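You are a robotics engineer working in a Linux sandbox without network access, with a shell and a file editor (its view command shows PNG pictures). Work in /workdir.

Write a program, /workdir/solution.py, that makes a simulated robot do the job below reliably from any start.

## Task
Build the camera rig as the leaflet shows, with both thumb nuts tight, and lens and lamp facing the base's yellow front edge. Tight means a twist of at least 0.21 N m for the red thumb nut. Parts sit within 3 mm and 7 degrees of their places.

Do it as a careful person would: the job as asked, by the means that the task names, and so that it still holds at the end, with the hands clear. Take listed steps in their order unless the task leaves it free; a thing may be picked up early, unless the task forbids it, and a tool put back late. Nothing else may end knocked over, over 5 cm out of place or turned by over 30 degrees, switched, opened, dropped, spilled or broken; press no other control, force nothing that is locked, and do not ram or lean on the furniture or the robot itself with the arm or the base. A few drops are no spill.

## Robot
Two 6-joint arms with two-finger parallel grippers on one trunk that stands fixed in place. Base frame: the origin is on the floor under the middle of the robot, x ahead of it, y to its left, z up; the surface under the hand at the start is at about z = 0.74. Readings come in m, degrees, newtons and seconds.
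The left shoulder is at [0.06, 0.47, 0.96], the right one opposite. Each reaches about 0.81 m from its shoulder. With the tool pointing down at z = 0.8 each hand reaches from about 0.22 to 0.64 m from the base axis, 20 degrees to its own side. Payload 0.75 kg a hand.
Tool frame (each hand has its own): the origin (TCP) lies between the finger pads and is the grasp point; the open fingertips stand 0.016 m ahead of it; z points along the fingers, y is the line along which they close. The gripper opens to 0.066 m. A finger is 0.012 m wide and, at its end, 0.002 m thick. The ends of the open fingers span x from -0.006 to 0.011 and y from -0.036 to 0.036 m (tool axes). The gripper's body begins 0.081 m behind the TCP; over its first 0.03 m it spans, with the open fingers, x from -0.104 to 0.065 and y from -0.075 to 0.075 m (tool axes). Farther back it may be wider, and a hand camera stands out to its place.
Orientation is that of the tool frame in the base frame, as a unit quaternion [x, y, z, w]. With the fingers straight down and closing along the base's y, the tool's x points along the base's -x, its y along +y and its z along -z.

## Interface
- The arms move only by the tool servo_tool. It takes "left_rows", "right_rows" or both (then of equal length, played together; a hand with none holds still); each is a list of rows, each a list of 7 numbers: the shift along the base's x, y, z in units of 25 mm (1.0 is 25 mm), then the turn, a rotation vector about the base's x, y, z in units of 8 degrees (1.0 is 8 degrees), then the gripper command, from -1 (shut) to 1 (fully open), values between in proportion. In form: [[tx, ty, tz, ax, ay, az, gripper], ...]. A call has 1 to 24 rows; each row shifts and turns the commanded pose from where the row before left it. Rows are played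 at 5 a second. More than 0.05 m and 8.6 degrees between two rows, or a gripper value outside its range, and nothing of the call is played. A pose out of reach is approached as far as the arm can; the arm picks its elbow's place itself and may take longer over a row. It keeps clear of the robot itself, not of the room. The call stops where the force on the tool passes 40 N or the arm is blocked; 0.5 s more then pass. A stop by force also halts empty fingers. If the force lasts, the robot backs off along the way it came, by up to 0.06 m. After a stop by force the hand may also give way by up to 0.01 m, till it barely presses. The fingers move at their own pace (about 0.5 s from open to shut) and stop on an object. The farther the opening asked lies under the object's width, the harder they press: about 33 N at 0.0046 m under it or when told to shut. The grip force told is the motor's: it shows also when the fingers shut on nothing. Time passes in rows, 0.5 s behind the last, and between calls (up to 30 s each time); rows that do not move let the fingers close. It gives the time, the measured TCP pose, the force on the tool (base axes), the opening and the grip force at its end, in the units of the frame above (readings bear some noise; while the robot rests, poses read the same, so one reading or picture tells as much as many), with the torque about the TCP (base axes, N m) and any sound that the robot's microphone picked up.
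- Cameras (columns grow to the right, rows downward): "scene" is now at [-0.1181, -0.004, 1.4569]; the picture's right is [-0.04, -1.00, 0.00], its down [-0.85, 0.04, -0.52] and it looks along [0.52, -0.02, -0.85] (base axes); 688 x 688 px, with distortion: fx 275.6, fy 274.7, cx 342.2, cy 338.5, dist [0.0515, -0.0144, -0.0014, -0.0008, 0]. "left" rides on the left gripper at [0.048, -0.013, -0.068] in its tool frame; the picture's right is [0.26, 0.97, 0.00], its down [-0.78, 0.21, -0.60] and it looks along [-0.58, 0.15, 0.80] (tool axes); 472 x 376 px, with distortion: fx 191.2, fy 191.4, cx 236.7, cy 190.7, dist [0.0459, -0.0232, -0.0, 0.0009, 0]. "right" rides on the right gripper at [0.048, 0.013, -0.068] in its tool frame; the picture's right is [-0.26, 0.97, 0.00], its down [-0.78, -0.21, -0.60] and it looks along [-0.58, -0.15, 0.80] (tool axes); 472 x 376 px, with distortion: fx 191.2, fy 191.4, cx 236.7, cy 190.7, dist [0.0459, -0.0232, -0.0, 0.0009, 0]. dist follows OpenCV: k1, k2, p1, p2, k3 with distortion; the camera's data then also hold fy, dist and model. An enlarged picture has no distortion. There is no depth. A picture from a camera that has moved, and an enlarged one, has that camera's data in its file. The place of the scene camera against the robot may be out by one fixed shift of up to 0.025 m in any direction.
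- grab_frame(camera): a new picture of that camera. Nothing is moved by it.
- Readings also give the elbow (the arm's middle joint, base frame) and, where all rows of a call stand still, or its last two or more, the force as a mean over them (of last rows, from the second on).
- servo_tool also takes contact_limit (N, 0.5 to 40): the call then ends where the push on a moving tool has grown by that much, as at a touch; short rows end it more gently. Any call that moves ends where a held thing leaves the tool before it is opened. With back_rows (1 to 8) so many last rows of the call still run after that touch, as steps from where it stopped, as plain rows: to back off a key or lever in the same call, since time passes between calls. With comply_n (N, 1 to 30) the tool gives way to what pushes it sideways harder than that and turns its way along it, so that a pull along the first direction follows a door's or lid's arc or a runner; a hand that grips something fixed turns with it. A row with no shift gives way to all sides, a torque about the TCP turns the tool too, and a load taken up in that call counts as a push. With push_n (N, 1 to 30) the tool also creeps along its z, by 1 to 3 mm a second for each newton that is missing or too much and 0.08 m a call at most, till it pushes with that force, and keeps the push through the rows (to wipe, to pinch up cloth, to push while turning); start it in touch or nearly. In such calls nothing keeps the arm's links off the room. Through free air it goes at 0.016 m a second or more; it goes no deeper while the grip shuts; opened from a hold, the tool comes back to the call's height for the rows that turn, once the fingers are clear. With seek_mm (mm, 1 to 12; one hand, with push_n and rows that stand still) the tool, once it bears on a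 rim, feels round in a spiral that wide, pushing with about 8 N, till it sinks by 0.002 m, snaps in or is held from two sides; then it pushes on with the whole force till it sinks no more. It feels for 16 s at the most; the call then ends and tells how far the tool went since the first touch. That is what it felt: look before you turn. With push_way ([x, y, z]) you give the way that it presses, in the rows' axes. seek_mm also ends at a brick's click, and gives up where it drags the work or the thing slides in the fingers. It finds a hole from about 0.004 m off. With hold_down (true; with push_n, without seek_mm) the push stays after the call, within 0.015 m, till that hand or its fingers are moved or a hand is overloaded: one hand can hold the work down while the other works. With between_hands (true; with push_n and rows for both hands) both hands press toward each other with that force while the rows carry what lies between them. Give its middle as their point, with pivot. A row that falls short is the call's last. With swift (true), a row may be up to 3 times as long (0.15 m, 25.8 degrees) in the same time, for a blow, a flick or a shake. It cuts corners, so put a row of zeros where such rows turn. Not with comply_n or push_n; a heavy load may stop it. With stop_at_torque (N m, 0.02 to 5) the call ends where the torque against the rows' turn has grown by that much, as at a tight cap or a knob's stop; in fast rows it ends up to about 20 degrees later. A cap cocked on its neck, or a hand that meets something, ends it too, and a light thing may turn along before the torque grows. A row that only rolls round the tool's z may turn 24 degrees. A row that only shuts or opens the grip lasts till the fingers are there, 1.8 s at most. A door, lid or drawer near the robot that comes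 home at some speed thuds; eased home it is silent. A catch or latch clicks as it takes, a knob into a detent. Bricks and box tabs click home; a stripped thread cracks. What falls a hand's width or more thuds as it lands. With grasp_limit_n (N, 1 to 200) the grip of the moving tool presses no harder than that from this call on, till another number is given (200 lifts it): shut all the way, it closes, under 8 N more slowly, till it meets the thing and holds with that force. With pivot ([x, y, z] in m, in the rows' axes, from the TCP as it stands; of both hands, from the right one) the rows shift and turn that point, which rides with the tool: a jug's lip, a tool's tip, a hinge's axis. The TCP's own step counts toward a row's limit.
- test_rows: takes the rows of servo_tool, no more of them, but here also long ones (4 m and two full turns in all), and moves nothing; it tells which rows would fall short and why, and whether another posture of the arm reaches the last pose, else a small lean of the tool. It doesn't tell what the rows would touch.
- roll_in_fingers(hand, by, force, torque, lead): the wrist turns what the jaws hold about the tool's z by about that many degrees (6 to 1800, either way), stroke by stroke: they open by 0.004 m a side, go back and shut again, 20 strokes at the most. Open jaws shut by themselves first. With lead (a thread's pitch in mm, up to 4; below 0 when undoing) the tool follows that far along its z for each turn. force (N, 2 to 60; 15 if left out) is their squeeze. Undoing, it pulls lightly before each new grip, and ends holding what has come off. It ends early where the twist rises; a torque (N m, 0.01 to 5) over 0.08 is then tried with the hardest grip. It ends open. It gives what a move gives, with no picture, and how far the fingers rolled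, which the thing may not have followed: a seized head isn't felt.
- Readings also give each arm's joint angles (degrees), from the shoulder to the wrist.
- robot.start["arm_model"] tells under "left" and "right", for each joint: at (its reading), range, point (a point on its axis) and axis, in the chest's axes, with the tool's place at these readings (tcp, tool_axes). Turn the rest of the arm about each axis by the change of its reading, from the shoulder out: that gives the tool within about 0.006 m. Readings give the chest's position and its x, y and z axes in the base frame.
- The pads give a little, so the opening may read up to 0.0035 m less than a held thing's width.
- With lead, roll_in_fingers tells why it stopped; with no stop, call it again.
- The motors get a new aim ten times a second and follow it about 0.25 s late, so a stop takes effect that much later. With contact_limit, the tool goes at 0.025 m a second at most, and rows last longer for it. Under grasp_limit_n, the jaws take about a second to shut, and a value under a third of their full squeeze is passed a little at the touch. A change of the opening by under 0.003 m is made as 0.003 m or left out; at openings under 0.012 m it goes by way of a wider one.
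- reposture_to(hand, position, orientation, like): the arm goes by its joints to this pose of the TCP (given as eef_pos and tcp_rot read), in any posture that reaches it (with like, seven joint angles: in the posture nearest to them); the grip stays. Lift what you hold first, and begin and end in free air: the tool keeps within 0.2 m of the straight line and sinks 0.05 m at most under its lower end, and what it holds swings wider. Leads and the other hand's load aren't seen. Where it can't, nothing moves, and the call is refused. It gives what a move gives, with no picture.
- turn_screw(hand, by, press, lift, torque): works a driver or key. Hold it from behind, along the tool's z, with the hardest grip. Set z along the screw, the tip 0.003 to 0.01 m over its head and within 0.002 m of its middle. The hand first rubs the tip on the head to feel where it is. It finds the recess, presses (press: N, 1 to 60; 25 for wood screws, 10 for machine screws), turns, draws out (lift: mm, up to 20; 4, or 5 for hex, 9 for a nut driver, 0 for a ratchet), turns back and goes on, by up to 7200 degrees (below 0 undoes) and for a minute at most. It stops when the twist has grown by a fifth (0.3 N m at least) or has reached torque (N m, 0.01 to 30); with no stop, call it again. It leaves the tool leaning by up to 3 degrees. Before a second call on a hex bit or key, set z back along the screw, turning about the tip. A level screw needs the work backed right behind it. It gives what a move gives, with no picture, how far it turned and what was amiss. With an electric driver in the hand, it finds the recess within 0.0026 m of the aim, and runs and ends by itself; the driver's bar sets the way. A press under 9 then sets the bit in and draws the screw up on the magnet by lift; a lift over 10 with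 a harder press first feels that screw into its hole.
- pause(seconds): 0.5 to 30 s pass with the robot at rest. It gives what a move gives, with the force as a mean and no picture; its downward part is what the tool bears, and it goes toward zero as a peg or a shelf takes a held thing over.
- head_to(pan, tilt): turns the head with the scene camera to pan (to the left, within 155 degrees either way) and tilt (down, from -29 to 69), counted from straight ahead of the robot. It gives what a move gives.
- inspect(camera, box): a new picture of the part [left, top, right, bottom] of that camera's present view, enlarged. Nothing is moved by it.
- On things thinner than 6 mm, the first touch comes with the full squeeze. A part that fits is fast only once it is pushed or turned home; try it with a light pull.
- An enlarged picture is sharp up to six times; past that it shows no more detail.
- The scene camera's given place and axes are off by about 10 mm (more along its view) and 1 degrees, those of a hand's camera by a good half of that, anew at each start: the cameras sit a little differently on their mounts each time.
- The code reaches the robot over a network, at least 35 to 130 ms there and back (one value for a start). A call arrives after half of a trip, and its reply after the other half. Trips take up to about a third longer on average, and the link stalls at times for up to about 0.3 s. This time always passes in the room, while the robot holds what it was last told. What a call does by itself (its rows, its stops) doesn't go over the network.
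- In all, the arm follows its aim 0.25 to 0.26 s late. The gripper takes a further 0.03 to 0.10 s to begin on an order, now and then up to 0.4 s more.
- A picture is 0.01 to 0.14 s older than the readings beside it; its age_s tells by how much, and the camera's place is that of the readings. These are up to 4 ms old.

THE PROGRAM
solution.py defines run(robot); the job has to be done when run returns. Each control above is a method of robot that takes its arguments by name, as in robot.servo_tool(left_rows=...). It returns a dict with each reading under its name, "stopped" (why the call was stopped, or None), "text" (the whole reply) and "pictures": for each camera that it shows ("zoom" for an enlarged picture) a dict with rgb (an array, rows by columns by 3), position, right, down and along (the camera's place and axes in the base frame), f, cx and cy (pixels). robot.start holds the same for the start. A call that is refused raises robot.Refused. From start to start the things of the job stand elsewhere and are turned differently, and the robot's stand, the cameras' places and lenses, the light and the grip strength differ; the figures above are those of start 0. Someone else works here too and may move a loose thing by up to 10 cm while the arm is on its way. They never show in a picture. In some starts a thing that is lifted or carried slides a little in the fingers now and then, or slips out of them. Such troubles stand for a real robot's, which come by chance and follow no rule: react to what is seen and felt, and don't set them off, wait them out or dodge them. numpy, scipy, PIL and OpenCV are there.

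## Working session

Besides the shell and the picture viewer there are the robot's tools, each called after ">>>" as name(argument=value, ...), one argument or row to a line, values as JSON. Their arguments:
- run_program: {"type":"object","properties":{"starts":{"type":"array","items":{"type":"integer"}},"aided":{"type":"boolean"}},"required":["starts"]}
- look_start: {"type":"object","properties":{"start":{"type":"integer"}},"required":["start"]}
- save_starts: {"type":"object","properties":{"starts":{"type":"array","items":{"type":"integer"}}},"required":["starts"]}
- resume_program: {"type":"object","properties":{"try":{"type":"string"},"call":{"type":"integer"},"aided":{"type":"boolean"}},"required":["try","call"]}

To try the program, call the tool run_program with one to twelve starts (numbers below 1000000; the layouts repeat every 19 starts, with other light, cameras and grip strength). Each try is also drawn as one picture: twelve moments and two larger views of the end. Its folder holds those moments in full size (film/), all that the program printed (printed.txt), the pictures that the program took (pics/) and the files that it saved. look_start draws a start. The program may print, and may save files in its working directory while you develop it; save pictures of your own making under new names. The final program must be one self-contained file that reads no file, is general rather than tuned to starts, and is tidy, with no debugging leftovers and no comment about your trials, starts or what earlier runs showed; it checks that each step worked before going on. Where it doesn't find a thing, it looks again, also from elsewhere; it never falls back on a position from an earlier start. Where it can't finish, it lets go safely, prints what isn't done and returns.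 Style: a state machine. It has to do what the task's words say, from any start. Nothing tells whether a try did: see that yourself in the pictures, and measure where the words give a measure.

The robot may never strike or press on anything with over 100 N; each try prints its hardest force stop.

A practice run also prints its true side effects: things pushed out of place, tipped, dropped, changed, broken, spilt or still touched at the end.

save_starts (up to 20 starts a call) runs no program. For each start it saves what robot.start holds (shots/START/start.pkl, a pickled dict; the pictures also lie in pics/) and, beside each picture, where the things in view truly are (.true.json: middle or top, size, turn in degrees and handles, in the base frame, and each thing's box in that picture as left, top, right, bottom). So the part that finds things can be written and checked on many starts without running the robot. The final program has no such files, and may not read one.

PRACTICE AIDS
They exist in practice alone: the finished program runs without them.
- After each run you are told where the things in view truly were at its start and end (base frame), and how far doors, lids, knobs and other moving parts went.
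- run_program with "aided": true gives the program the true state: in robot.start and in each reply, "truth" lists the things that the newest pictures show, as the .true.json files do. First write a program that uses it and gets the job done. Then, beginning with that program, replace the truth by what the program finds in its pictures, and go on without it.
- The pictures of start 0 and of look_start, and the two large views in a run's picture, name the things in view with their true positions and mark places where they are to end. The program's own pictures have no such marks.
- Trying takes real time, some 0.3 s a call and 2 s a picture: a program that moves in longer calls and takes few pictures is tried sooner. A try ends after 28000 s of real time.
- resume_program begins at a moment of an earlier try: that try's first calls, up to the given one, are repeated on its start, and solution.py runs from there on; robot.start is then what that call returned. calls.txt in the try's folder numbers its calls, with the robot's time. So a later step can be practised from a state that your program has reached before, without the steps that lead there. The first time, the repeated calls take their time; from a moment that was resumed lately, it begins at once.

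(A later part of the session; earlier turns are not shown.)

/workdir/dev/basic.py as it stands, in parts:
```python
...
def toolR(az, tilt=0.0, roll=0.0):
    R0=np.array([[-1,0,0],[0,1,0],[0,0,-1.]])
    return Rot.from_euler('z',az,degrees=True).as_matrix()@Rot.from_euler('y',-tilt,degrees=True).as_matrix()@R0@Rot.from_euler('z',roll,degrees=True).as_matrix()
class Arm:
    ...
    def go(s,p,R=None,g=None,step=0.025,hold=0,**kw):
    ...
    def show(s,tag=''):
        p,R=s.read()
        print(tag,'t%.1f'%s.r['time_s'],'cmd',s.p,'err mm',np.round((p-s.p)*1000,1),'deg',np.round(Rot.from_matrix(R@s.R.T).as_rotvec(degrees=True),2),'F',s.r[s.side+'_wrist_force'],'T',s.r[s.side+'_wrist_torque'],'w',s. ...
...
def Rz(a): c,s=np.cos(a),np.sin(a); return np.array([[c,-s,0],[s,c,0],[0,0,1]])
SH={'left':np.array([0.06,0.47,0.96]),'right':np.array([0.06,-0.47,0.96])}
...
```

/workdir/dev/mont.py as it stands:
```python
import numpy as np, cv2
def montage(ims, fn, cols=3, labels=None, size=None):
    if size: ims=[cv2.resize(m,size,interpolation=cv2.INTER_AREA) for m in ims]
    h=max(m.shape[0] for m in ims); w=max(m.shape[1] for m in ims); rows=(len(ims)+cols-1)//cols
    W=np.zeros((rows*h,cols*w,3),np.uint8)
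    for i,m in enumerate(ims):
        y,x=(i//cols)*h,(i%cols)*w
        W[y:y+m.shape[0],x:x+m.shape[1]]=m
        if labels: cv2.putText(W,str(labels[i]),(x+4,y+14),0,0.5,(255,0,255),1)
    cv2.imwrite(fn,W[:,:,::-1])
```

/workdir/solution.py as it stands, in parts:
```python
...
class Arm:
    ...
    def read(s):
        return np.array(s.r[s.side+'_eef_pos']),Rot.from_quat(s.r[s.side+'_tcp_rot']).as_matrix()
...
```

View /workdir/pics/a.png

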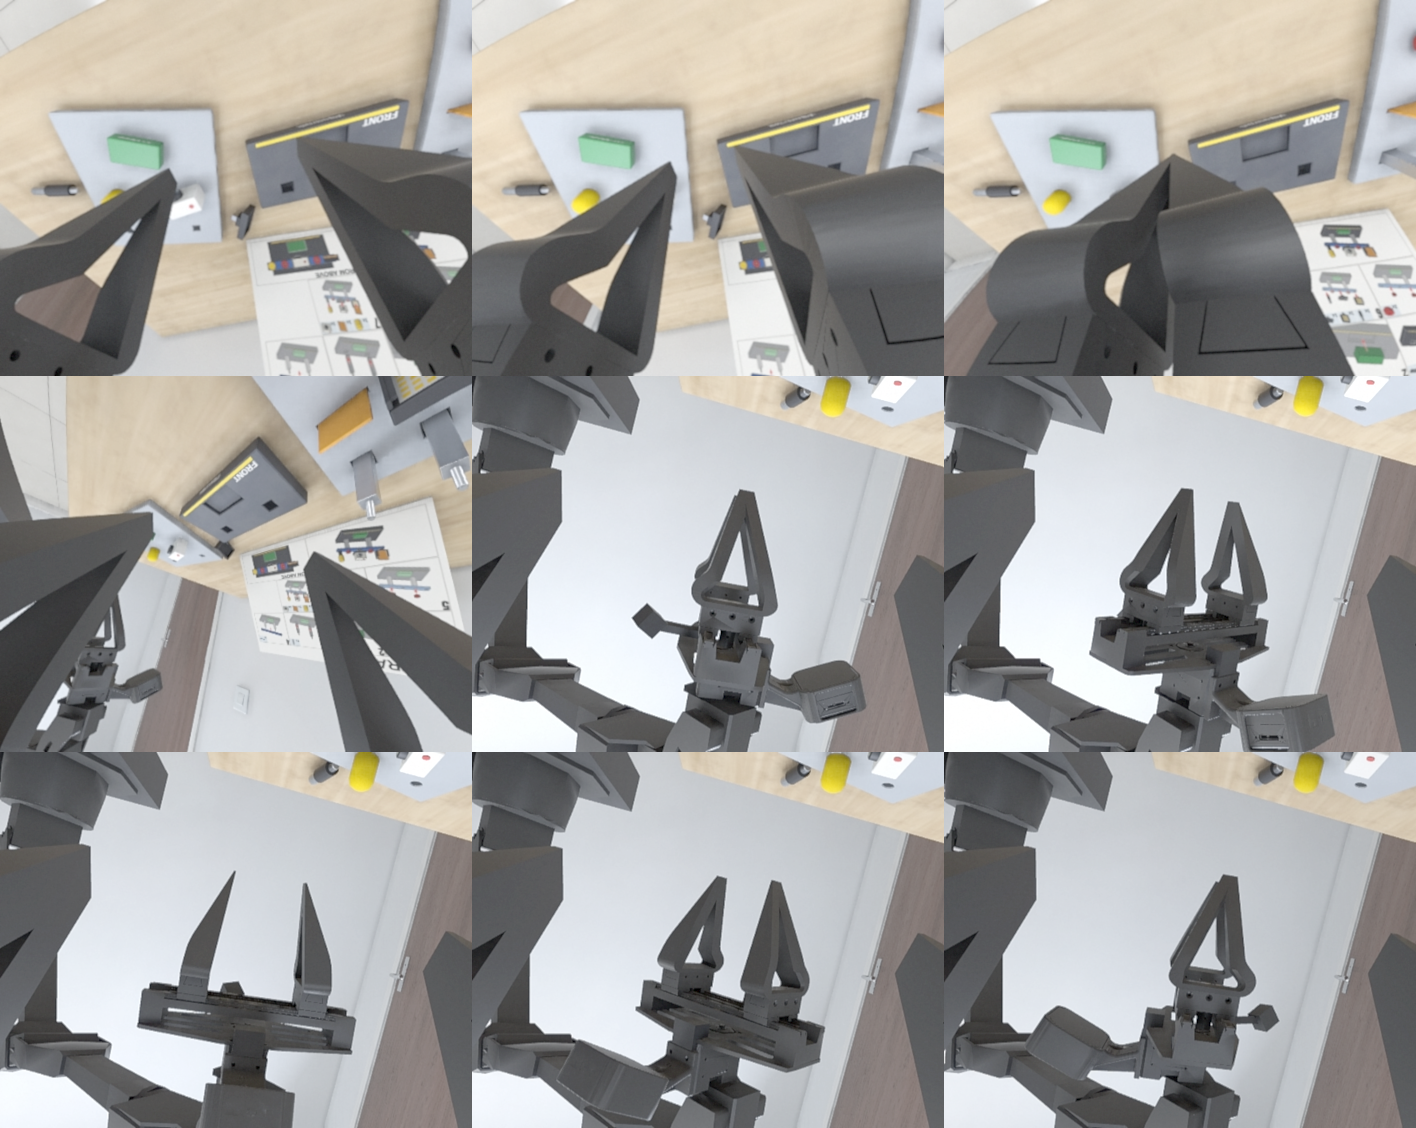

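```bash
cd /workdir
cat dev/basic.py > solution.py; cat >> solution.py <<'EOF'
def run(robot):
    out=open('out.txt','w'); import sys; sys.stdout=out
    A={s:Arm(robot,s) for s in SH}
    R,Lf=A['right'],A['left']
    Lf.go([0.3,0.4,1.05],toolR(0)); R.go([0.3,-0.3,1.05],toolR(0))
    t=[t for t in robot.grab_frame(camera='scene')['truth'] if 'base' in t['name']][0]
    c=np.array(t['centre'])+Rz(np.radians(t['yaw']))@[0.015,-0.03,0]
    R.go([c[0],c[1],0.82],toolR(40,15),g=-1,hold=3); R.show()
    R.go([c[0],c[1],0.762],step=0.008); R.show()
    for k in range(9):
        R.go(R.p+[-0.02,0,-0.001],toolR(40,max(0,15-4*k)),step=0.007); R.show('drag')
        print([(t['centre'],t['yaw']) for t in robot.grab_frame(camera='scene')['truth'] if 'base' in t['name']])
    R.go(R.p+[0.045,0.02,0.0]);R.go(R.p+[0.0,0,0.1]); out.flush()
EOF
```

```text
(no output)
```

>>> run_program(
  starts=[2],
  aided=true,
)

```text
start 2: the program ran to its end; ended at 27 s after 25 calls; force stops 0; side effects: none; picture: runs/007_start2/film.png
truly, at the start (base frame, m): camera rig base middle [0.522, -0.005, 0.755], turned -93.0 degrees; square post middle [0.584, 0.264, 0.798], turned -92.0 degrees; square post middle [0.581, 0.194, 0.798], turned -92.0 degrees; blue cross bar middle [0.496, 0.342, 0.767], turned -2.0 degrees; camera cradle middle [0.605, -0.17, 0.754], turned 153.0 degrees; small camera middle [0.505, -0.242, 0.783], turned -87.0 degrees; small video lamp middle [0.504, 0.266, 0.783], turned -92.0 degrees; amber lamp filter middle [0.502, 0.201, 0.775], turned -92.0 degrees; stick microphone middle [0.434, -0.461, 0.751], turned 163.0 degrees; yellow windscreen middle [0.474, -0.357, 0.78], turned -107.0 degrees; green battery pack middle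 [0.41, -0.274, 0.772], turned -119.0 degrees; red thumb nut middle [0.419, 0.269, 0.767], turned -92.0 degrees; red thumb nut middle [0.417, 0.201, 0.767], turned -92.0 degrees; first gear tray middle [0.494, 0.267, 0.75], turned -92.0 degrees; second gear tray middle [0.487, -0.298, 0.75], turned -107.0 degrees
truly, at the end (base frame, m): camera rig base middle [0.424, -0.023, 0.755], turned -100.0 degrees; square post middle [0.584, 0.264, 0.798], turned -92.0 degrees; square post middle [0.581, 0.194, 0.798], turned -92.0 degrees; blue cross bar middle [0.496, 0.342, 0.767], turned -2.0 degrees; camera cradle middle [0.605, -0.17, 0.754], turned 153.0 degrees; small camera middle [0.505, -0.242, 0.783], turned -87.0 degrees; small video lamp middle [0.504, 0.266, 0.783], turned -92.0 degrees; amber lamp filter middle [0.502, 0.201, 0.775], turned -92.0 degrees; green battery pack middle [0.41, -0.274, 0.772], turned -119.0 degrees; red thumb nut middle [0.419, 0.269, 0.767], turned -92.0 degrees; red thumb nut middle [0.417, 0.201, 0.767], turned -92.0 degrees; first gear tray middle [0.494, 0.267, 0.75], turned -92.0 degrees; second gear tray middle [0.487, -0.298, 0.75], turned -107.0 degrees; letter p block middle [0.582, 0.533, 0.753], turned -98.0 degrees; camera rig leaflet middle [0.796, 0.018, 0.873], turned -97.0 degrees
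```

```bash
cd /workdir; cut -c1-140 runs/007_start2/out.txt
```

```text
 t9.7 cmd [ 0.4913 -0.0184  0.82  ] err mm [-1.1 -6.2  0.6] deg [ 0.35  1.2  -0.04] F [-7.2, -6.9, -0.1] T [-0.03, 0.0, -0.07] w 0.0 q [46.2
 t11.9 cmd [ 0.4913 -0.0184  0.762 ] err mm [ 2.5 -1.9 14.2] deg [1.39 0.33 0.08] F [-3.1, -2.9, 11.5] T [-0.18, 0.21, -0.02] w 0.0 q [46.2,
drag t13.1 cmd [ 0.4713 -0.0184  0.761 ] err mm [15.9 -4.1 15.6] deg [ 2.45 -0.98 -0.58] F [9.4, 7.2, 9.1] T [0.07, 0.03, 0.02] w 0.0 q [46.
[([0.522, -0.005, 0.755], -93.0)]
drag t14.5 cmd [ 0.4513 -0.0184  0.76  ] err mm [24.6 -7.1 16.6] deg [ 3.05 -1.91 -1.26] F [10.1, 4.5, 4.3] T [0.33, -0.2, 0.08] w 0.0 q [47
[([0.522, -0.005, 0.755], -93.0)]
drag t16.0 cmd [ 0.4313 -0.0184  0.759 ] err mm [ 36.4 -12.9  19.6] deg [ 3.22 -2.64 -2.68] F [13.6, 4.7, 4.9] T [0.38, -0.23, -0.04] w 0.0 
[([0.514, -0.009, 0.755], -93.0)]
drag t17.3 cmd [ 0.4113 -0.0184  0.758 ] err mm [ 45.4 -17.5  22.1] deg [ 3.44 -3.16 -3.18] F [15.7, 4.6, 8.4] T [0.3, -0.26, 0.06] w 0.0 q 
[([0.503, -0.013, 0.755], -94.0)]
drag t18.7 cmd [ 0.3913 -0.0184  0.757 ] err mm [ 54.2 -20.1  22.8] deg [ 3.72 -3.52 -3.85] F [21.0, 7.5, 5.1] T [0.22, -0.36, 0.07] w 0.0 q
[([0.49, -0.016, 0.755], -94.0)]
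drag t20.0 cmd [ 0.3713 -0.0184  0.756 ] err mm [ 59.9 -22.   24.2] deg [ 3.51 -3.6  -4.32] F [22.0, 5.7, 7.1] T [0.12, -0.27, 0.05] w 0.0 q
[([0.476, -0.019, 0.755], -95.0)]
drag t21.3 cmd [ 0.3513 -0.0184  0.755 ] err mm [ 64.3 -23.1  25.5] deg [ 3.55 -3.71 -4.8 ] F [22.3, 6.9, 9.0] T [0.01, -0.03, 0.05] w 0.0 q
[([0.461, -0.021, 0.755], -97.0)]
drag t22.7 cmd [ 0.3313 -0.0184  0.754 ] err mm [ 68.3 -22.9  26.6] deg [ 3.63 -3.93 -5.05] F [22.6, 5.0, 9.1] T [-0.01, -0.03, 0.06] w 0.0 
[([0.445, -0.022, 0.755], -98.0)]
drag t24.0 cmd [ 0.3113 -0.0184  0.753 ] err mm [ 72.1 -22.2  27.7] deg [ 3.73 -3.89 -5.41] F [23.1, 2.5, 9.6] T [0.0, -0.2, 0.0] w 0.0 q [5
[([0.43, -0.023, 0.755], -100.0)]
```

```bash
cd /workdir
cat > src/00_head.py <<'EOF'
"""Builds the camera rig of the leaflet with two soft arms.

The program keeps a model of the table and fits it to the cameras' pictures by the parts' edges.
Each part is found, gripped, lined up over its seat by sight, set in and checked. A state machine
(class Job) takes the leaflet's steps in order and goes back to looking whenever a check fails.
"""
import itertools

import cv2
import numpy as np
from numpy.lib.stride_tricks import sliding_window_view
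from scipy.spatial.transform import Rotation

cv2.setNumThreads(1)

MM = 0.001
DEG = np.pi / 180
TABLE_Z = 0.74
UP = np.array([0.0, 0.0, 1.0])
SIDES = ("left", "right")


# ---------------------------------------------------------------- poses

def rot_x(a):
    c, s = np.cos(a), np.sin(a)
    return np.array([[1, 0, 0], [0, c, -s], [0, s, c]])


def rot_y(a):
    c, s = np.cos(a), np.sin(a)
    return np.array([[c, 0, s], [0, 1, 0], [-s, 0, c]])


def rot_z(a):
    c, s = np.cos(a), np.sin(a)
    return np.array([[c, -s, 0], [s, c, 0], [0, 0, 1]])


def rot_exp(w):
    return cv2.Rodrigues(np.asarray(w, float))[0]


def rot_log(R):
    return Rotation.from_matrix(R).as_rotvec()


def pose(p=(0, 0, 0), R=None):
    T = np.eye(4)
    T[:3, 3] = p
    if R is not None:
        T[:3, :3] = R
    return T


def inv(T):
    return pose(-T[:3, :3].T @ T[:3, 3], T[:3, :3].T)


def carry(T, points):
    return np.asarray(points) @ T[:3, :3].T + T[:3, 3]


def shifted(T, by):
    return pose(T[:3, 3] + by, T[:3, :3])


def nudged(T, d):
    """T shifted by d[:3] and turned about its own origin by d[3:], both in the outer axes."""
    return pose(T[:3, 3] + d[:3], rot_exp(d[3:]) @ T[:3, :3])


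def difference(T, origin):
    """The d for which nudged(origin, d) is T."""
    return np.r_[T[:3, 3] - origin[:3, 3], rot_log(T[:3, :3] @ origin[:3, :3].T)]


def norm(v):
    return np.sqrt(np.sum(np.square(v), axis=-1))


def unit(v):
    v = np.asarray(v, float)
    return v / (norm(v)[..., None] + 1e-12)


def dot(a, b):
    return np.sum(a * b, axis=-1)


def wrap(a):
    return (a + np.pi) % (2 * np.pi) - np.pi


def angle_between(a, b):
    return np.arccos(np.clip(dot(unit(a), unit(b)), -1, 1))


def turn_onto(a, b):
    """The smallest rotation that takes direction a to direction b."""
    axis = np.cross(unit(a), unit(b))
    if norm(axis) < 1e-9:
        axis = np.cross(a, [0.6, 0.8, 0.1])
    return rot_exp(unit(axis) * angle_between(a, b))
EOF
cat > src/10_shapes.py <<'EOF'


# ---------------------------------------------------------------- shapes

UNKNOWN, WOOD, GREY, SLATE, BLACK, METAL, BLUE, RED, GREEN, YELLOW, AMBER, WHITE, LEDS = range(13)
PAINT = np.array([(120, 120, 120), (190, 170, 135), (160, 170, 185), (65, 70, 80), (48, 48, 52),
                  (150, 152, 158), (55, 105, 200), (200, 45, 50), (65, 150, 95), (210, 185, 20),
                  (205, 135, 35), (215, 215, 212), (175, 170, 140)], float)


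def rectangle(width, depth):
    return np.array([[1, 1], [-1, 1], [-1, -1], [1, -1]]) * [width / 2, depth / 2]


def circle(diameter, corners=24):
    a = (np.arange(corners) + 0.5) * 2 * np.pi / corners
    return np.c_[np.cos(a), np.sin(a)] * diameter / (1 + np.cos(np.pi / corners))


class Piece:
    """A stack of outlines, given in mm: a convex block, or a hollow with its mouth on top."""

    def __init__(self, levels, paint, at=(0, 0, 0), R=None, rounded=0.0, hollow=False, through=False):
        rings = np.array([np.c_[outline, np.full(len(outline), z)] for z, outline in levels], float)
        R = np.eye(3) if R is None else R
        self.rings = (rings @ R.T + at) * MM
        self.axis, self.paint, self.rounded = R[:, 2], paint, rounded * MM
        self.hollow, self.through = hollow, through
        ahead = np.roll(self.rings, -1, axis=1)
        self.sides = unit(np.cross(ahead[1:] - self.rings[:-1], self.rings[1:] - ahead[:-1]))

    def planes(self):
        """Outward normals and offsets of the faces; a hollow leaves out its chamfer."""
        count = 1 if self.hollow else len(self.sides)
        normals = np.r_[self.sides[:count].reshape(-1, 3), [-self.axis, self.axis]]
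        offsets = (self.rings[:count + 1].reshape(-1, 3) @ normals.T).max(axis=0)
        if self.hollow:
            offsets[:-2] += 0.5 * MM
            offsets[-2:] = offsets[-2] + MM * self.through, self.rings[-1, 0] @ self.axis + MM
        return np.c_[normals, offsets]

    def edges(self):
        """Rows of: both ends, both faces' normals, rounding, paint, and whether the edge is a groove."""
        sides = -self.sides if self.hollow else self.sides
        floor = self.hollow and not self.through
        n = self.rings.shape[1]
        faces = np.r_[np.tile(self.axis if floor else -self.axis, (1, n, 1)), sides, np.tile(self.axis, (1, n, 1))]
        groove = np.zeros(self.rings.shape[:2] + (1,))
        groove[0] = floor
        around = np.dstack([self.rings, np.roll(self.rings, -1, axis=1), faces[:-1], faces[1:], groove])
        upright = np.dstack([self.rings[:-1], self.rings[1:], np.roll(sides, 1, axis=1), sides,
                             np.full(sides.shape[:2], self.hollow)])
        rows = np.r_[around.reshape(-1, 13), upright.reshape(-1, 13)]
        return np.c_[rows[:, :12], np.full(len(rows), self.rounded), np.full(len(rows), self.paint), rows[:, 12]]


def block(size, at, paint, rounded=0.0, R=None):
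    outline = rectangle(*size[:2])
    return Piece([(0, outline), (size[2], outline)], paint, at, R, rounded)


def rod(profile, at, paint, R=None, corners=24, rounded=0.0):
    return Piece([(z, circle(d, corners)) for z, d in profile], paint, at, R, rounded)


def socket(size, depth, chamfer, at, paint, through=False, R=None):
    """A hole under the point at; size is a diameter or a width and a depth."""
    def outline(more):
        return circle(size + more, 20) if np.isscalar(size) else rectangle(size[0] + more, size[1] + more)
    levels = [(-depth, outline(0)), (-chamfer, outline(0)), (0, outline(2 * chamfer))]
    return Piece(levels, paint, at, R, hollow=True, through=through)


class Shape:
    """Convex blocks less some hollows."""

    def __init__(self, *pieces):
        blocks = [p for p in pieces if not p.hollow]
        planes = [p.planes() for p in blocks + [p for p in pieces if p.hollow]]
        self.blocks = blocks
        self.planes = np.concatenate(planes).astype(np.float32)
        self.first = np.cumsum([0] + [len(p) for p in planes[:-1]])
        self.paints = np.array([p.paint for p in blocks])
        self.edges = np.concatenate([p.edges() for p in pieces])
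        self.corners = np.concatenate([p.rings.reshape(-1, 3) for p in blocks])
        self.low, self.high = self.corners.min(axis=0), self.corners.max(axis=0)
        self.centre = (self.low + self.high) / 2
        self.radius = norm(self.corners - self.centre).max()

    def cast(self, origin, rays):
        """How far each ray goes till it meets the shape, and the paint that it meets."""
        slope = self.planes[:, :3] @ rays.T.astype(np.float32)
        slope[np.abs(slope) < 1e-7] = 1e-7
        t = (self.planes[:, 3] - self.planes[:, :3] @ origin.astype(np.float32))[:, None] / slope
        enter = np.maximum.reduceat(np.where(slope < 0, t, -9), self.first)
        leave = np.minimum.reduceat(np.where(slope > 0, t, 9), self.first)
        n = len(self.paints)
        hit = enter[:n]
        for begin, end in zip(enter[n:], leave[n:]):
            hit = np.where((begin <= hit) & (hit <= end), end, hit)
        hit = np.where((hit < leave[:n]) & (hit > 0), hit, np.inf)
        return hit.min(axis=0), self.paints[hit.argmin(axis=0)]

    def distance(self, points):
        """A lower bound of each point's distance from the shape, below zero inside it."""
        outside = np.maximum.reduceat(self.planes[:, :3] @ points.T - self.planes[:, 3:], self.first)
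        n = len(self.paints)
        solid = outside[:n].min(axis=0)
        return np.maximum(solid, -outside[n:].min(axis=0)) if len(outside) > n else solid

    def skin(self, spacing):
        """Points spread over the blocks' surfaces."""
        points = []
        for piece in self.blocks:
            rings = piece.rings[:, ::max(1, piece.rings.shape[1] // 8)]
            ends = [np.broadcast_to(ring.mean(axis=0), (1,) + ring.shape) for ring in (rings[0], rings[-1])]
            rings = np.r_[ends[0], rings, ends[1]]
            ahead = np.roll(rings, -1, axis=1)
            for a, b, c, d in zip(*(r.reshape(-1, 3) for r in (rings[:-1], ahead[:-1], rings[1:], ahead[1:]))):
                u = np.linspace(0, 1, int(max(norm(b - a), norm(d - c)) / spacing) + 2)[:, None, None]
                v = np.linspace(0, 1, int(norm(c - a) / spacing) + 2)[:, None]
                points.append(((a + (b - a) * u) * (1 - v) + (c + (d - c) * u) * v).reshape(-1, 3))
        points = np.concatenate(points)
        return points[np.unique(np.round(points / (0.6 * spacing)), axis=0, return_index=True)[1]]


class Body:
    """A shape at a place, which is given in its parent's frame or else in the room's."""

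    def __init__(self, name, shape=None, local=None, parent=None):
        self.name, self.shape, self.parent = name, shape, parent
        self.local = np.eye(4) if local is None else local

    @property
    def pose(self):
        return self.local if self.parent is None else self.parent.pose @ self.local

    @property
    def centre(self):
        return carry(self.pose, self.shape.centre)

    def put(self, T, parent=None):
        self.parent = parent
        self.local = T if parent is None else inv(parent.pose) @ T

    def lineage(self):
        return [self] + (self.parent.lineage() if self.parent else [])


def cast(bodies, origin, rays):
    """For each ray: the distance to the first body that it meets, the paint there and that body's index."""
    far, paint, which = np.full(len(rays), np.inf), np.full(len(rays), UNKNOWN), np.full(len(rays), -1)
    for index, body in enumerate(bodies):
        T = body.pose
        to = carry(T, body.shape.centre) - origin
        along = rays @ to
        near = np.flatnonzero((to @ to - along ** 2 < body.shape.radius ** 2) & (along > -body.shape.radius))
        if len(near):
            t, met = body.shape.cast((origin - T[:3, 3]) @ T[:3, :3], rays[near] @ T[:3, :3])
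            closer = t < far[near]
            near = near[closer]
            far[near], paint[near], which[near] = t[closer], met[closer], index
    return far, paint, which
EOF
cat > src/30_vision.py <<'EOF'


# ---------------------------------------------------------------- pictures and edge fitting

def paint_steps():
    """The change of log colour that is sure to show between two paints; shading may hide the rest."""
    f = np.log(PAINT + 15)
    step = f[:, None] - f[None]
    light = step.mean(axis=2, keepdims=True)
    doubt = np.where((np.arange(len(f))[:, None] == METAL) | (np.arange(len(f)) == METAL), 0.75, 0.5)[..., None]
    step = step - light + np.sign(light) * np.maximum(np.abs(light) - doubt, 0)
    step[UNKNOWN] = step[:, UNKNOWN] = 0
    return step * (norm(step) > 0.2)[..., None]


PAINT_STEP = paint_steps()
HUES = {BLUE: (218, 18, 0.4), RED: (358, 14, 0.3), GREEN: (141, 25, 0.25), YELLOW: (52, 9, 0.5), AMBER: (35, 9, 0.55)}


def ramp(x, low, high):
    return np.clip((x - low) / (high - low), 0, 1)


class View:
    """A picture without distortion, and the camera body that took it."""

    def __init__(self, camera, rgb, f, cx, cy):
        self.camera, self.rgb, self.f, self.middle = camera, rgb, f, np.array([cx, cy])
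        self.size = np.array(rgb.shape[1::-1])
        self.image = cv2.GaussianBlur(rgb.astype(np.float32), (0, 0), 0.7)
        self._maps = {}

    def reduced(self, times):
        if times <= 1:
            return self
        if ("reduced", times) not in self._maps:
            w, h = self.size // times
            small = cv2.resize(self.rgb[:h * times, :w * times], (w, h), interpolation=cv2.INTER_AREA)
            self._maps["reduced", times] = View(self.camera, small, self.f / times, *((self.middle + 0.5) / times - 0.5))
        return self._maps["reduced", times]

    def project(self, points):
        T = self.camera.pose
        local = (points - T[:3, 3]) @ T[:3, :3]
        return local[..., :2] / np.maximum(local[..., 2:], 1e-4) * self.f + self.middle, local[..., 2]

    def rays(self, pixels):
        pixels = np.atleast_2d(pixels)
        return unit(np.c_[(pixels - self.middle) / self.f, np.ones(len(pixels))]) @ self.camera.pose[:3, :3].T

    def on_level(self, pixels, z):
        origin, rays = self.camera.pose[:3, 3], self.rays(pixels)
        return origin + rays * ((z - origin[2]) / np.minimum(rays[:, 2], -1e-3))[:, None]

    def holds(self, pixels, margin=0):
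        return np.all((pixels >= margin) & (pixels <= self.size - 1 - margin), axis=-1)

    def likeness(self, paint):
        """For each pixel, from 0 to 1, how much it looks like this paint."""
        if "hsv" not in self._maps:
            self._maps["hsv"] = cv2.split(cv2.cvtColor(self.image, cv2.COLOR_RGB2HSV))
        if paint not in self._maps:
            hue, saturation, value = self._maps["hsv"]
            light = value / max(np.percentile(value[::4, ::4], 85), 130)
            if paint in HUES:
                middle, width, least = HUES[paint]
                like = (ramp(np.abs((hue - middle + 180) % 360 - 180), 1.4 * width, 0.8 * width)
                        * ramp(saturation, least - 0.08, least + 0.08) * ramp(light, 0.15, 0.28))
            elif paint in (BLACK, SLATE):
                like = ramp(light, 0.62, 0.42) * ramp(saturation * light, 0.2, 0.12)
            elif paint == WOOD:
                like = (ramp(np.abs(hue - 36), 28, 18) * ramp(saturation, 0.08, 0.16)
                        * ramp(saturation, 0.62, 0.52) * ramp(light, 0.35, 0.5))
            elif paint == WHITE:
                like = ramp(saturation, 0.2, 0.1) * ramp(light, 0.6, 1.1)
            else:
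                like = (1 - self.likeness(WOOD)) * ramp(saturation, 0.38, 0.28) * ramp(light, 0.3, 0.5)
            self._maps[paint] = like.astype(np.float32)
        return self._maps[paint]

    def ridges(self):
        """Eight maps of edge strength, one for each direction of the edge's normal."""
        if "ridges" not in self._maps:
            logs = np.log(self.image + 15)
            gx, gy = (cv2.Sobel(logs, cv2.CV_32F, *order, scale=0.125) for order in ((1, 0), (0, 1)))
            xx, xy, yy = dot(gx, gx), dot(gx, gy), dot(gy, gy)
            maps = []
            for a in np.arange(8) * np.pi / 4:
                energy = np.maximum((xx - yy) * np.float32(np.cos(a)) + xy * np.float32(2 * np.sin(a)) - 0.3 * (xx + yy), 0)
                maps.append(cv2.GaussianBlur(energy / (energy + 0.003), (0, 0), 0.7))
            self._maps["ridges"] = np.array(maps)
        return self._maps["ridges"]


class Outline:
    """Points on those edges of some bodies that a view should show."""

    def __init__(self, view, bodies, scene, spacing=6.0, most=400):
        origin = view.camera.pose[:3, 3]
        rows = np.concatenate([self._edge_points(view, body, index, spacing, most) for index, body in enumerate(bodies)])
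        to = rows[:, 9:12] - origin
        far, behind, _ = cast(scene, origin, unit(to))
        seen = far > norm(to) - 2.5 * MM
        rows, behind = rows[seen], behind[seen]
        self.view, self.bodies = view, bodies
        self.points, self.paint, self.owner = rows[:, :3], rows[:, 12].astype(int), rows[:, 13].astype(int)
        self.rim, self.source = rows[:, 14] > 0, rows[:, 15:]
        self.behind = np.where(self.rim, behind, self.paint)
        self.pixels, self.depth = view.project(self.points)
        along = unit(view.project(self.points + rows[:, 3:6] * 1e-4)[0] - self.pixels)
        self.normals = along[:, ::-1] * [1, -1]
        outward = view.project(self.points + rows[:, 6:9] * 1e-4)[0] - self.pixels
        self.normals[dot(self.normals, outward) < 0] *= -1

    @staticmethod
    def _edge_points(view, body, index, spacing, most):
        T = body.pose
        eye = carry(inv(T), view.camera.pose[:3, 3])
        edges = body.shape.edges
        sight = eye - edges[:, :3]
        front, other = dot(sight, edges[:, 6:9]) > 0, dot(sight, edges[:, 9:12]) > 0
        sharp = dot(edges[:, 6:9], edges[:, 9:12]) < 0.87
        rim = (front != other) & (edges[:, 14] == 0)
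        chosen = np.flatnonzero(rim | (front & other & sharp))
        along = edges[chosen, 3:6] - edges[chosen, :3]
        sight = sight[chosen] - along / 2
        ends = np.r_[0, np.cumsum(norm(np.cross(along, unit(sight))) * view.f / np.maximum(norm(sight), 0.04))]
        marks = np.arange(spacing / 2, ends[-1], spacing)
        k = np.searchsorted(ends, marks) - 1
        share = (marks - ends[k]) / (ends[k + 1] - ends[k])
        points = edges[chosen[k], :3] + along[k] * share[:, None]
        pixels, depth = view.project(carry(T, points))
        keep = np.flatnonzero(view.holds(pixels, 3) & (depth > 0.02))
        if len(keep) > most:
            keep = keep[np.linspace(0, len(keep) - 1, most).astype(int)]
        k, points, share = k[keep], points[keep], share[keep]
        rows, rim, along = edges[chosen[k]], rim[chosen[k]], unit(along[k])
        between = rows[:, 6:9] + rows[:, 9:12]
        outward = unit(np.cross(along, eye - points))
        outward = np.where(rim[:, None], outward * np.sign(dot(outward, between))[:, None], unit(between))
        core = points - rows[:, 12:13] * between / (1 + dot(rows[:, 6:9], rows[:, 9:12]))[:, None]
        R = T[:3, :3].T
        return np.c_[carry(T, core + rows[:, 12:13] * outward), along @ R, outward @ R,
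                     carry(T, points + 0.5 * MM * outward), rows[:, 13], np.full(len(k), index), rim, chosen[k], share]

    def match(self, reach, keep=4):
        """Looks along each point's normal for the picture's best edges: their offsets and their worth."""
        count = len(self.points)
        self.step = PAINT_STEP[self.behind, self.paint]
        self.offsets, self.worth = np.zeros((count, keep)), np.zeros((count, keep))
        if count == 0:
            return self
        s = np.arange(-reach - 3, reach + 4)
        along = self.normals[:, ::-1] * [1, -1]
        line = self.pixels[:, None] + s[:, None] * self.normals[:, None]
        strips = [cv2.remap(self.view.image, (line + side * along[:, None]).astype(np.float32), None,
                            cv2.INTER_LINEAR, borderMode=cv2.BORDER_REPLICATE) for side in (-2.0, 0.0, 2.0)]
        profile = sum(strips) / 3
        slope = (profile[:, 3:-1] - profile[:, 1:-3]) / 2
        skew = (strips[2] - strips[0])[:, 2:-2] / 4
        strength = norm(slope)
        middle = strength[:, 1:-1]
        peak = (middle >= strength[:, :-2]) & (middle > strength[:, 2:])
        level = (profile[:, 1:-5] + profile[:, 5:-1]) / 2 + 15
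        change = slope[:, 1:-1] / level
        contrast = np.maximum(norm(change) - norm(skew[:, 1:-1] / level), 0)
        expected = norm(self.step)[:, None]
        worth = peak * contrast ** 2 / (contrast ** 2 + (0.035 + 0.05 * expected) ** 2)
        worth *= np.where(expected > 0, ramp(dot(unit(change), unit(self.step)[:, None]), -0.35, 0.35), 1)
        best = np.argsort(-worth * np.exp(-0.5 * (s[3:-3] / reach) ** 2), axis=1)[:, :keep]
        before, top, after = (np.take_along_axis(strength, best + k, axis=1) for k in range(3))
        fine = np.clip((after - before) / (2 * (2 * top - before - after) + 1e-6), -0.5, 0.5)
        self.offsets, self.worth = best - reach + fine, np.take_along_axis(worth, best, axis=1)
        return self

    def jacobian(self, free):
        """How far each point moves along its normal, in pixels, as the free bodies shift and turn."""
        view = self.view
        facing = np.c_[self.normals, -dot(self.normals, self.pixels - view.middle) / view.f]
        pull = (facing * (view.f / self.depth)[:, None]) @ view.camera.pose[:3, :3].T
        J = np.zeros((len(pull), 6 * len(free)))
        for k, body in enumerate(free):
            sign = np.array([body in b.lineage() for b in self.bodies], float)[self.owner] - (body in view.camera.lineage())
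            if sign.any():
                R = np.eye(3) if body.parent is None else body.parent.pose[:3, :3]
                J[:, 6 * k:6 * k + 6] = np.c_[pull @ R, np.cross(self.points - body.pose[:3, 3], pull) @ R] * sign[:, None]
        return J

    def agreement(self, width=1.3):
        """For each point, from 0 to 1, how well the picture has an edge there."""
        width = np.hypot(width, 0.25 * MM * self.view.f / self.depth)[:, None]
        return (self.worth * np.exp(-0.5 * (self.offsets / width) ** 2)).max(axis=1, initial=0)

    def support(self, body):
        """The share of a body's edges that the picture bears out, and their weighted number."""
        mine = self.owner == self.bodies.index(body)
        weight = np.where(norm(self.step) > 0, 1.0, np.where(self.rim & (self.paint != self.behind), 0.6, 0.2))[mine]
        return weight @ self.agreement()[mine] / (weight.sum() + 1e-6), weight.sum()


class Prior:
    """Where a body is expected in its parent's frame, and by how much (mm, degrees) that may be out."""

    def __init__(self, body, shift, turn, at=None, axes=None):
        self.body, self.at = body, body.local.copy() if at is None else at
        spread = np.r_[np.broadcast_to(shift, 3) * MM, np.broadcast_to(turn, 3) * DEG]
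        axes = np.kron(np.eye(2), np.eye(3) if axes is None else axes)
        self.weight = axes @ np.diag(spread ** -2.0) @ axes.T


class Fit:
    """Moves the priors' bodies till their edges and those of the other shown bodies lie on the pictures' edges.

    shots is a list of (view, bodies); each stage is (reduction of the pictures, reach of the search in pixels).
    """

    def __init__(self, shots, priors, scene, stages=((2, 8), (1, 6), (1, 3)), most=400):
        self.free = [prior.body for prior in priors]
        weight = np.zeros((6 * len(priors),) * 2)
        for k, prior in enumerate(priors):
            weight[6 * k:6 * k + 6, 6 * k:6 * k + 6] = prior.weight
        for reduction, reach in stages:
            outlines = [Outline(view.reduced(reduction), bodies, scene, 5.0, most).match(reach) for view, bodies in shots]
            astray = np.concatenate([difference(prior.body.local, prior.at) for prior in priors])
            move = self._solve(outlines, weight, astray, reach)
            for body, d in zip(self.free, move.reshape(-1, 6)):
                body.local = nudged(body.local, d)
        self.outlines = outlines
        for outline in outlines:
            outline.offsets = outline.offsets - (outline.jacobian(self.free) @ move)[:, None]

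    def _solve(self, outlines, weight, astray, reach):
        J = np.concatenate([o.jacobian(self.free) for o in outlines])
        offsets = np.concatenate([o.offsets for o in outlines])
        worth = np.concatenate([o.worth for o in outlines])
        scale = np.concatenate([o.view.f / o.depth for o in outlines]) * MM
        trust = 1 / (1.2 ** 2 + (0.5 * scale) ** 2)
        move = np.zeros(len(astray))
        for width in np.geomspace(0.6 * reach, max(0.2 * reach, 0.8), 9):
            miss = offsets - (J @ move)[:, None]
            share = worth * np.exp(-0.5 * miss ** 2 / (width ** 2 + (0.15 * scale[:, None]) ** 2))
            share *= trust[:, None] / (share.sum(axis=1, keepdims=True) + 0.25)
            self.information = J.T @ (J * share.sum(axis=1)[:, None]) + weight
            move = move + np.linalg.solve(self.information, J.T @ (share * miss).sum(axis=1) - weight @ (astray + move))
        return move

    def support(self, body):
        """The share of a body's edges that the pictures bear out, and their weighted number."""
        found = np.array([o.support(body) for o in self.outlines if body in o.bodies]).reshape(-1, 2)
        return found[:, 0] @ found[:, 1] / (found[:, 1].sum() + 1e-6), found[:, 1].sum()

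    def covariance(self, body):
        k = 6 * self.free.index(body)
        return np.linalg.inv(self.information)[k:k + 6, k:k + 6]


def slide_scores(outline, reach, roll=0.0):
    """How well an outline, rolled about its middle, suits the picture at each shift within reach."""
    view = outline.view
    turn = rot_z(roll)[:2, :2]
    middle = outline.pixels.mean(axis=0)
    pixels, normals = (outline.pixels - middle) @ turn.T + middle, outline.normals @ turn.T

    def windows(key, maps):
        if ("windows", key, reach) not in view._maps:
            padded = np.pad(maps, [(0, 0)] * (maps.ndim - 2) + [(reach, reach)] * 2)
            view._maps["windows", key, reach] = sliding_window_view(padded, (2 * reach + 1,) * 2, axis=(-2, -1))
        return view._maps["windows", key, reach]

    def spots(at):
        return tuple(np.clip(np.round(at), 0, view.size - 1).astype(int).T[::-1])

    clear = outline.rim & (outline.paint != outline.behind)
    weight = np.where(clear, 1, 0.35).astype(np.float32)
    direction = np.round(np.arctan2(normals[:, 1], normals[:, 0]) * 8 / np.pi).astype(int) % 8
    scores = np.tensordot(weight, windows("ridges", view.ridges())[(direction,) + spots(pixels)], 1)
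    for paint in np.unique(outline.paint[clear]):
        k = clear & (outline.paint == paint)
        like = windows(paint, view.likeness(paint))
        inside = like[spots(pixels[k] - 1.5 * normals[k])]
        scores += 0.7 * (inside * (1 - like[spots(pixels[k] + 1.5 * normals[k])])).sum(axis=0)
    return scores / (weight.sum() + 0.7 * clear.sum() + 2)


def best_slide(outline, reach, rolls=(0.0,)):
    """The best score, with its shift in pixels and its roll; near shifts are slightly preferred."""
    if len(outline.points) < 6:
        return 0.0, np.zeros(2), 0.0
    s = np.arange(-reach, reach + 1)
    favour = 1 - 0.1 * (s[:, None] ** 2 + s ** 2) / reach ** 2
    found = []
    for roll in rolls:
        scores = slide_scores(outline, reach, roll) * favour
        y, x = np.unravel_index(scores.argmax(), scores.shape)
        found.append((scores[y, x], np.array([s[x], s[y]], float), roll))
    return max(found, key=lambda f: f[0])


def aim_camera(view, bodies, scene, mover, reach, reduction=2):
    """Turns mover, which carries the view's camera, about that camera till the bodies lie on their pictures."""
    small = view.reduced(reduction)
    outline = Outline(small, bodies, scene, 4.0, 250 // len(bodies) + 30)
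    score, shift, roll = best_slide(outline, int(reach * small.f) + 2, np.array([0, -0.4, 0.4]) * reach)
    if score > 0:
        middle, eye = outline.pixels.mean(axis=0), view.camera.pose[:3, 3]
        wanted, seen = small.rays(middle)[0], small.rays(middle + shift)[0]
        R = rot_exp(-roll * wanted) @ turn_onto(seen, wanted)
        mover.put(pose(eye - R @ eye, R) @ mover.pose, mover.parent)
    return score
EOF
cat > dev/params.py <<'EOF'
"""parametric shapes for measuring"""
import sys; sys.path.insert(0,'/workdir/dev')
from lib import *
P=dict(
 base=dict(r=1.5,hx=60,hy=30,hs=21,hc=2,hd=24,py=-30,pw=72,pd=40,pc=2,pz=8,sx=200,sy=-57,sw=7),
 tray1=dict(c=2.5,hs=22,hc=1.5,fw=52,fd=6,ly=14),
 tray2=dict(c=2.5,hs=13,hc=1.5,ms=13),
 bar=dict(r=0.5,ex=115,hx=60,hs=13,hc=1.5,rs=9,rc=1.5),
 post=dict(r=0.7,h=85,d=8,c=1),
 nut=dict(hub=16,hh=4,flat=27,c=1,top=25,hole=8),
 lamp=dict(r=1.2,peg=12,nw=24,nd=16,nh=8,w=56,d=16,by=0,rt=65,rw=3,ro=29,rd=8,lw=7,ld=2.5,fh=3,pw=44,ph=38,pz=45),
 filter=dict(r=0.8,w=50,d=4,h=62),
 cradle=dict(r=0.6,peg=12,ph=12,nw=26,nd=26,nh=10,pw=58,pd=30,pc=1.5,pz=12),
 camera=dict(r=2,d=28,h=44,lx=8,lz=26,ld=24,ll=9,bx=-16,bd=8,bh=1.5),
 mic=dict(peg=12,ph=12,bh=42,hd=14,hc=2),
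 windscreen=dict(r1=4,r2=10,d=32,h=41),
 battery=dict(r=1.5,w=70,d=38,h=24),
)
def make(name,p):
    g=type('g',(),p)
    if name=='base': return Shape(block((230,130,30),(0,0,0),SLATE,g.r),block((g.sx,g.sw,0.2),(0,g.sy,30),YELLOW),socket((g.pw,g.pd),g.pz,g.pc,(0,g.py,30),SLATE),*[socket((g.hs,g.hs),g.hd,g.hc,(x,g.hy,30),SLATE) for x in(-g.hx,g.hx)])
    if name[:4]=='tray':
        slab=Piece([(0,rectangle(230,270)),(20-g.c,rectangle(230,270)),(20,rectangle(230-2*g.c,270-2*g.c))],GREY)
        if name=='tray1': return Shape(slab,*[socket((g.hs,g.hs),16,g.hc,(x,90,20),GREY) for x in(0,70)],socket((g.fw,g.fd),16,g.hc,(65,10,20),GREY))
        return Shape(slab,socket((g.hs,g.hs),14,g.hc,(-65,90,20),GREY),socket(g.ms,14,g.hc,(70,90,20),GREY))
    if name=='bar': return Shape(block((260,28,14),(0,0,0),BLUE,g.r),*[socket((g.hs,g.hs),14,g.hc,(x,0,14),BLUE,True) for x in(-g.ex,0,g.ex)],*[socket(g.rs,14,g.rc,(x,0,14),BLUE,True) for x in(-g.hx,g.hx)])
    if name=='post': return Shape(block((20,20,g.h),(0,0,0),METAL,g.r),rod([(g.h,g.d),(109-g.c,g.d),(109,g.d-2*g.c)],(0,0,0),METAL,corners=16))
    if name=='nut': return Shape(rod([(0,g.hub),(g.hh,g.hub)],(0,0,0),RED),rod([(g.hh,g.flat),(15-g.c,g.flat),(15,g.top)],(0,0,0),RED),socket(g.hole,15,0.1,(0,0,15),RED,True))
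    if name=='lamp':
        z=12+g.nh; y=g.by-g.d/2
        return Shape(block((g.peg,g.peg,12),(0,0,0),METAL,0.7),block((g.nw,g.nd,g.nh),(0,0,12),BLACK,1),block((g.w,g.d,70-z),(0,g.by,z),BLACK,g.r),
          *[block((g.rw,g.rd,g.rt-z),(s*(g.ro-g.rw/2),y-g.rd/2,z),BLACK,0.4) for s in(-1,1)],
          *[block((g.lw,g.ld,g.rt-z),(s*(g.ro-g.lw/2),y-g.rd+g.ld/2,z),BLACK,0.4) for s in(-1,1)],
          block((2*g.ro,g.rd,g.fh),(0,y-g.rd/2,z),BLACK,0.4),block((g.pw,0.2,g.ph),(0,y-0.1,g.pz-g.ph/2),LEDS))
    if name=='filter': return Shape(block((g.w,g.d,g.h),(0,0,0),AMBER,g.r))
    if name=='cradle':
        z=g.ph+g.nh
        return Shape(block((g.peg,g.peg,g.ph),(0,0,0),METAL,0.7),block((g.nw,g.nd,g.nh),(0,0,g.ph),BLACK,1.2),block((66,38,38-z),(0,0,z),BLACK,g.r),socket((g.pw,g.pd),g.pz,g.pc,(0,0,38),BLACK))
    if name=='camera': return Shape(block((56,g.d,g.h),(0,0,0),WHITE,g.r),rod([(0,g.ld),(g.ll,g.ld)],(g.lx,-g.d/2,g.lz),BLACK,rot_x(np.pi/2)),rod([(0,g.bd),(g.bh,g.bd)],(g.bx,0,g.h),RED,corners=16))
    if name=='mic': return Shape(rod([(0,g.peg-1.5),(.75,g.peg),(g.ph,g.peg)],(0,0,0),METAL,corners=16),rod([(0,22),(g.bh,22)],(0,0,g.ph),BLACK),rod([(g.ph+g.bh,g.hd),(79-g.hc,g.hd),(79,g.hd-2*g.hc)],(0,0,0),METAL,corners=16))
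    if name=='windscreen':
        a=np.radians([0,25,47,68,90])
        return Shape(rod([(g.r1*(1-np.cos(t)),g.d-2*g.r1*(1-np.sin(t))) for t in a]+[(g.h-g.r2*(1-np.cos(t)),g.d-2*g.r2*(1-np.sin(t))) for t in a[::-1]],(0,0,0),YELLOW,corners=20))
    if name=='battery': return Shape(block((g.w,g.d,g.h),(0,0,0),GREEN,g.r))
NAMES={'camera rig base':'base','square post':'post','blue cross bar':'bar','camera cradle':'cradle','small camera':'camera','small video lamp':'lamp','amber lamp filter':'filter','stick microphone':'mic','yellow windscreen':'windscreen','green battery pack':'battery','red thumb nut':'nut','first gear tray':'tray1','second gear tray':'tray2'}
EOF
cat > dev/lib.py <<'EOF'
import glob,os
os.environ.setdefault('OPENBLAS_NUM_THREADS','1')
for _f in sorted(glob.glob('/workdir/src/*.py')): exec(compile(open(_f).read(),_f,'exec'))
import pickle,time,json,sys
from mont import montage
np.set_printoptions(precision=3,suppress=True,linewidth=170)
def cam_pose(p):
    R=np.c_[p['right'],p['down'],p['along']]; u,_,v=np.linalg.svd(R); return pose(p['position'],u@v)
def to_view(p,cam):
    rgb=p['rgb']
    if 'dist' in p:
        K=np.array([[p['f'],0,p['cx']],[0,p['fy'],p['cy']],[0,0,1]]); K2=K.copy(); K2[1,1]=p['f']
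        rgb=cv2.undistort(rgb,K,np.array(p['dist']),None,K2)
    return View(cam,rgb,p['f'],p['cx'],p['cy'])
def overlay(o,up=1,gamma=0.7):
    im=(255*(o.view.rgb/255.)**gamma).astype('uint8')
    if up>1: im=cv2.resize(im,None,fx=up,fy=up,interpolation=cv2.INTER_CUBIC)
    ag=o.agreement() if hasattr(o,'worth') else np.ones(len(o.pixels))
    for p,a in zip(o.pixels,ag):
        c=(0,255,0) if a>0.4 else (255,0,255)
        cv2.circle(im,tuple((((p+0.5)*up-0.5)*16).astype(int).tolist()),14,c,-1,cv2.LINE_AA,4)
    return im
EOF
cat > dev/meas1.py <<'EOF'
from params import *
def truth_pose(t,shape):
    R=rot_z(t['yaw']*DEG)
    return pose(np.array(t['centre'])-R@shape.centre,R)
def load(st):
    truth,shots=pickle.load(open(f'/workdir/runs/005_start{st}/log.pkl','rb'))
    B=[]
    for t in truth:
        if t['name'] in NAMES and t['tilt']==0:
            n=NAMES[t['name']]; s=make(n,P[n]); b=Body(n,s,truth_pose(t,s)); b.t=t; B.append(b)
    return B,shots
table=Body('table',Shape(block((2000,3000,20),(1000,0,720),WOOD)))
FING=lambda s:Shape(Piece([(-60,rectangle(50,24)+[5,s*12]),(17,rectangle(10,4)+[2,s*1])],BLACK))
if __name__=='__main__':
  for st in (9,11):
    B,shots=load(st); ims=[]; out=[]
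    for i,s in enumerate(shots):
        t0=time.time()
        Tr=pose(*s['read']); hand=Body('hand',None,Tr.copy()); cam=Body('cam',None,inv(Tr)@cam_pose(s['full']),hand)
        fing=[Body('f',FING(k),pose((0,k*0.033,0)),hand) for k in(-1,1)]
        v=to_view(s['full'],cam); scene=B+[table]+fing
        sc=aim_camera(v,B,scene,hand,0.14,2)
        f=Fit([(v,B)],[Prior(hand,10,4,Tr)],scene,((2,8),(2,5),(1,5),(1,3)))
        d=difference(hand.pose,Tr); ag=f.outlines[0].agreement().mean()
        if i%3==0: print(i,s['side'],'%.2f %.2f'%(sc,ag),d[:3]*1000,d[3:]/DEG,'%.2fs'%(time.time()-t0))
        ims.append(overlay(f.outlines[0])); out.append((hand.pose,cam.pose,ag))
    pickle.dump(out,open(f'/workdir/dev/cams{st}.pkl','wb'))
  montage(ims[1::8],'/workdir/pics/a.png')
EOF
cd dev; python3 meas1.py
```

```text
0 right 0.58 0.57 [ 2.431  1.489 -4.415] [-0.192 -0.208 -0.85 ] 0.08s
3 left 0.48 0.66 [-3.657 -0.424  3.384] [-0.727  0.799  2.133] 0.06s
6 left 0.43 0.68 [-3.147  0.395  3.164] [-0.654  1.046  1.856] 0.06s
9 left 0.67 0.67 [-3.927 -1.25   2.255] [-1.052  0.84   2.193] 0.05s
12 right 0.67 0.65 [ 4.432  4.768 -3.603] [-1.308 -0.204 -1.078] 0.05s
15 right 0.65 0.65 [ 5.945  3.737 -3.186] [-0.849  0.676 -0.666] 0.05s
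18 left 0.56 0.70 [-3.979 -0.767  3.21 ] [-0.753  0.849  2.545] 0.06s
21 left 0.52 0.69 [-3.291 -0.918  2.705] [-0.406  0.91   2.689] 0.06s
24 right 0.55 0.60 [ 5.427  3.384 -1.96 ] [-0.852  0.458 -0.878] 0.05s
27 right 0.52 0.64 [ 6.088  2.104 -3.354] [-0.49   0.515 -0.58 ] 0.05s
30 right 0.62 0.62 [ 5.171  3.462 -2.848] [-0.772  0.593 -0.382] 0.04s
33 left 0.64 0.65 [-4.695 -1.112  3.225] [-0.591  0.882  2.814] 0.08s
36 left 0.56 0.69 [-4.297  0.194  3.056] [-0.591  0.889  2.709] 0.07s
39 left 0.59 0.68 [-4.676 -0.12   2.941] [-0.988  0.74   2.253] 0.07s
42 right 0.68 0.64 [ 5.541  4.21  -2.99 ] [-0.909  0.555 -0.788] 0.06s
0 right 0.47 0.69 [-5.816 -6.65   5.883] [-3.062 -3.494 -3.57 ] 0.04s
3 left 0.50 0.68 [ 5.874  3.515 -9.027] [-0.47   1.612  1.828] 0.05s
6 left 0.47 0.62 [ 5.947  2.84  -8.85 ] [-0.03   1.799  1.742] 0.05s
9 left 0.57 0.65 [ 7.46  -0.16  -6.976] [0.617 2.056 2.07 ] 0.07s
12 right 0.63 0.63 [-7.545 -3.113  8.261] [-4.582 -2.751 -2.809] 0.05s
15 right 0.48 0.77 [-5.334 -4.199  8.769] [-4.443 -1.866 -1.796] 0.05s
18 left 0.50 0.70 [ 5.99   3.132 -8.867] [-0.132  1.576  1.884] 0.07s
21 left 0.50 0.68 [ 6.147  3.449 -8.05 ] [-0.14   1.626  1.914] 0.07s
24 right 0.73 0.63 [-18.154  -6.724   1.689] [-3.289 -4.193 -3.542] 0.04s
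27 right 0.59 0.75 [-7.579 -2.626  9.786] [-4.314 -0.73  -1.368] 0.05s
30 right 0.52 0.68 [-4.551 -5.519  9.698] [-4.02  -1.531 -0.91 ] 0.04s
33 left 0.50 0.64 [ 6.322  3.148 -8.444] [0.086 1.686 1.965] 0.07s
36 left 0.57 0.66 [ 6.495  2.403 -8.835] [0.398 1.557 2.089] 0.06s
39 right 0.62 0.77 [-6.255 -3.482  9.843] [-4.637 -1.545 -2.212] 0.05s
42 left 0.57 0.67 [ 6.322  3.964 -8.347] [-0.309  1.618  1.861] 0.06s
```

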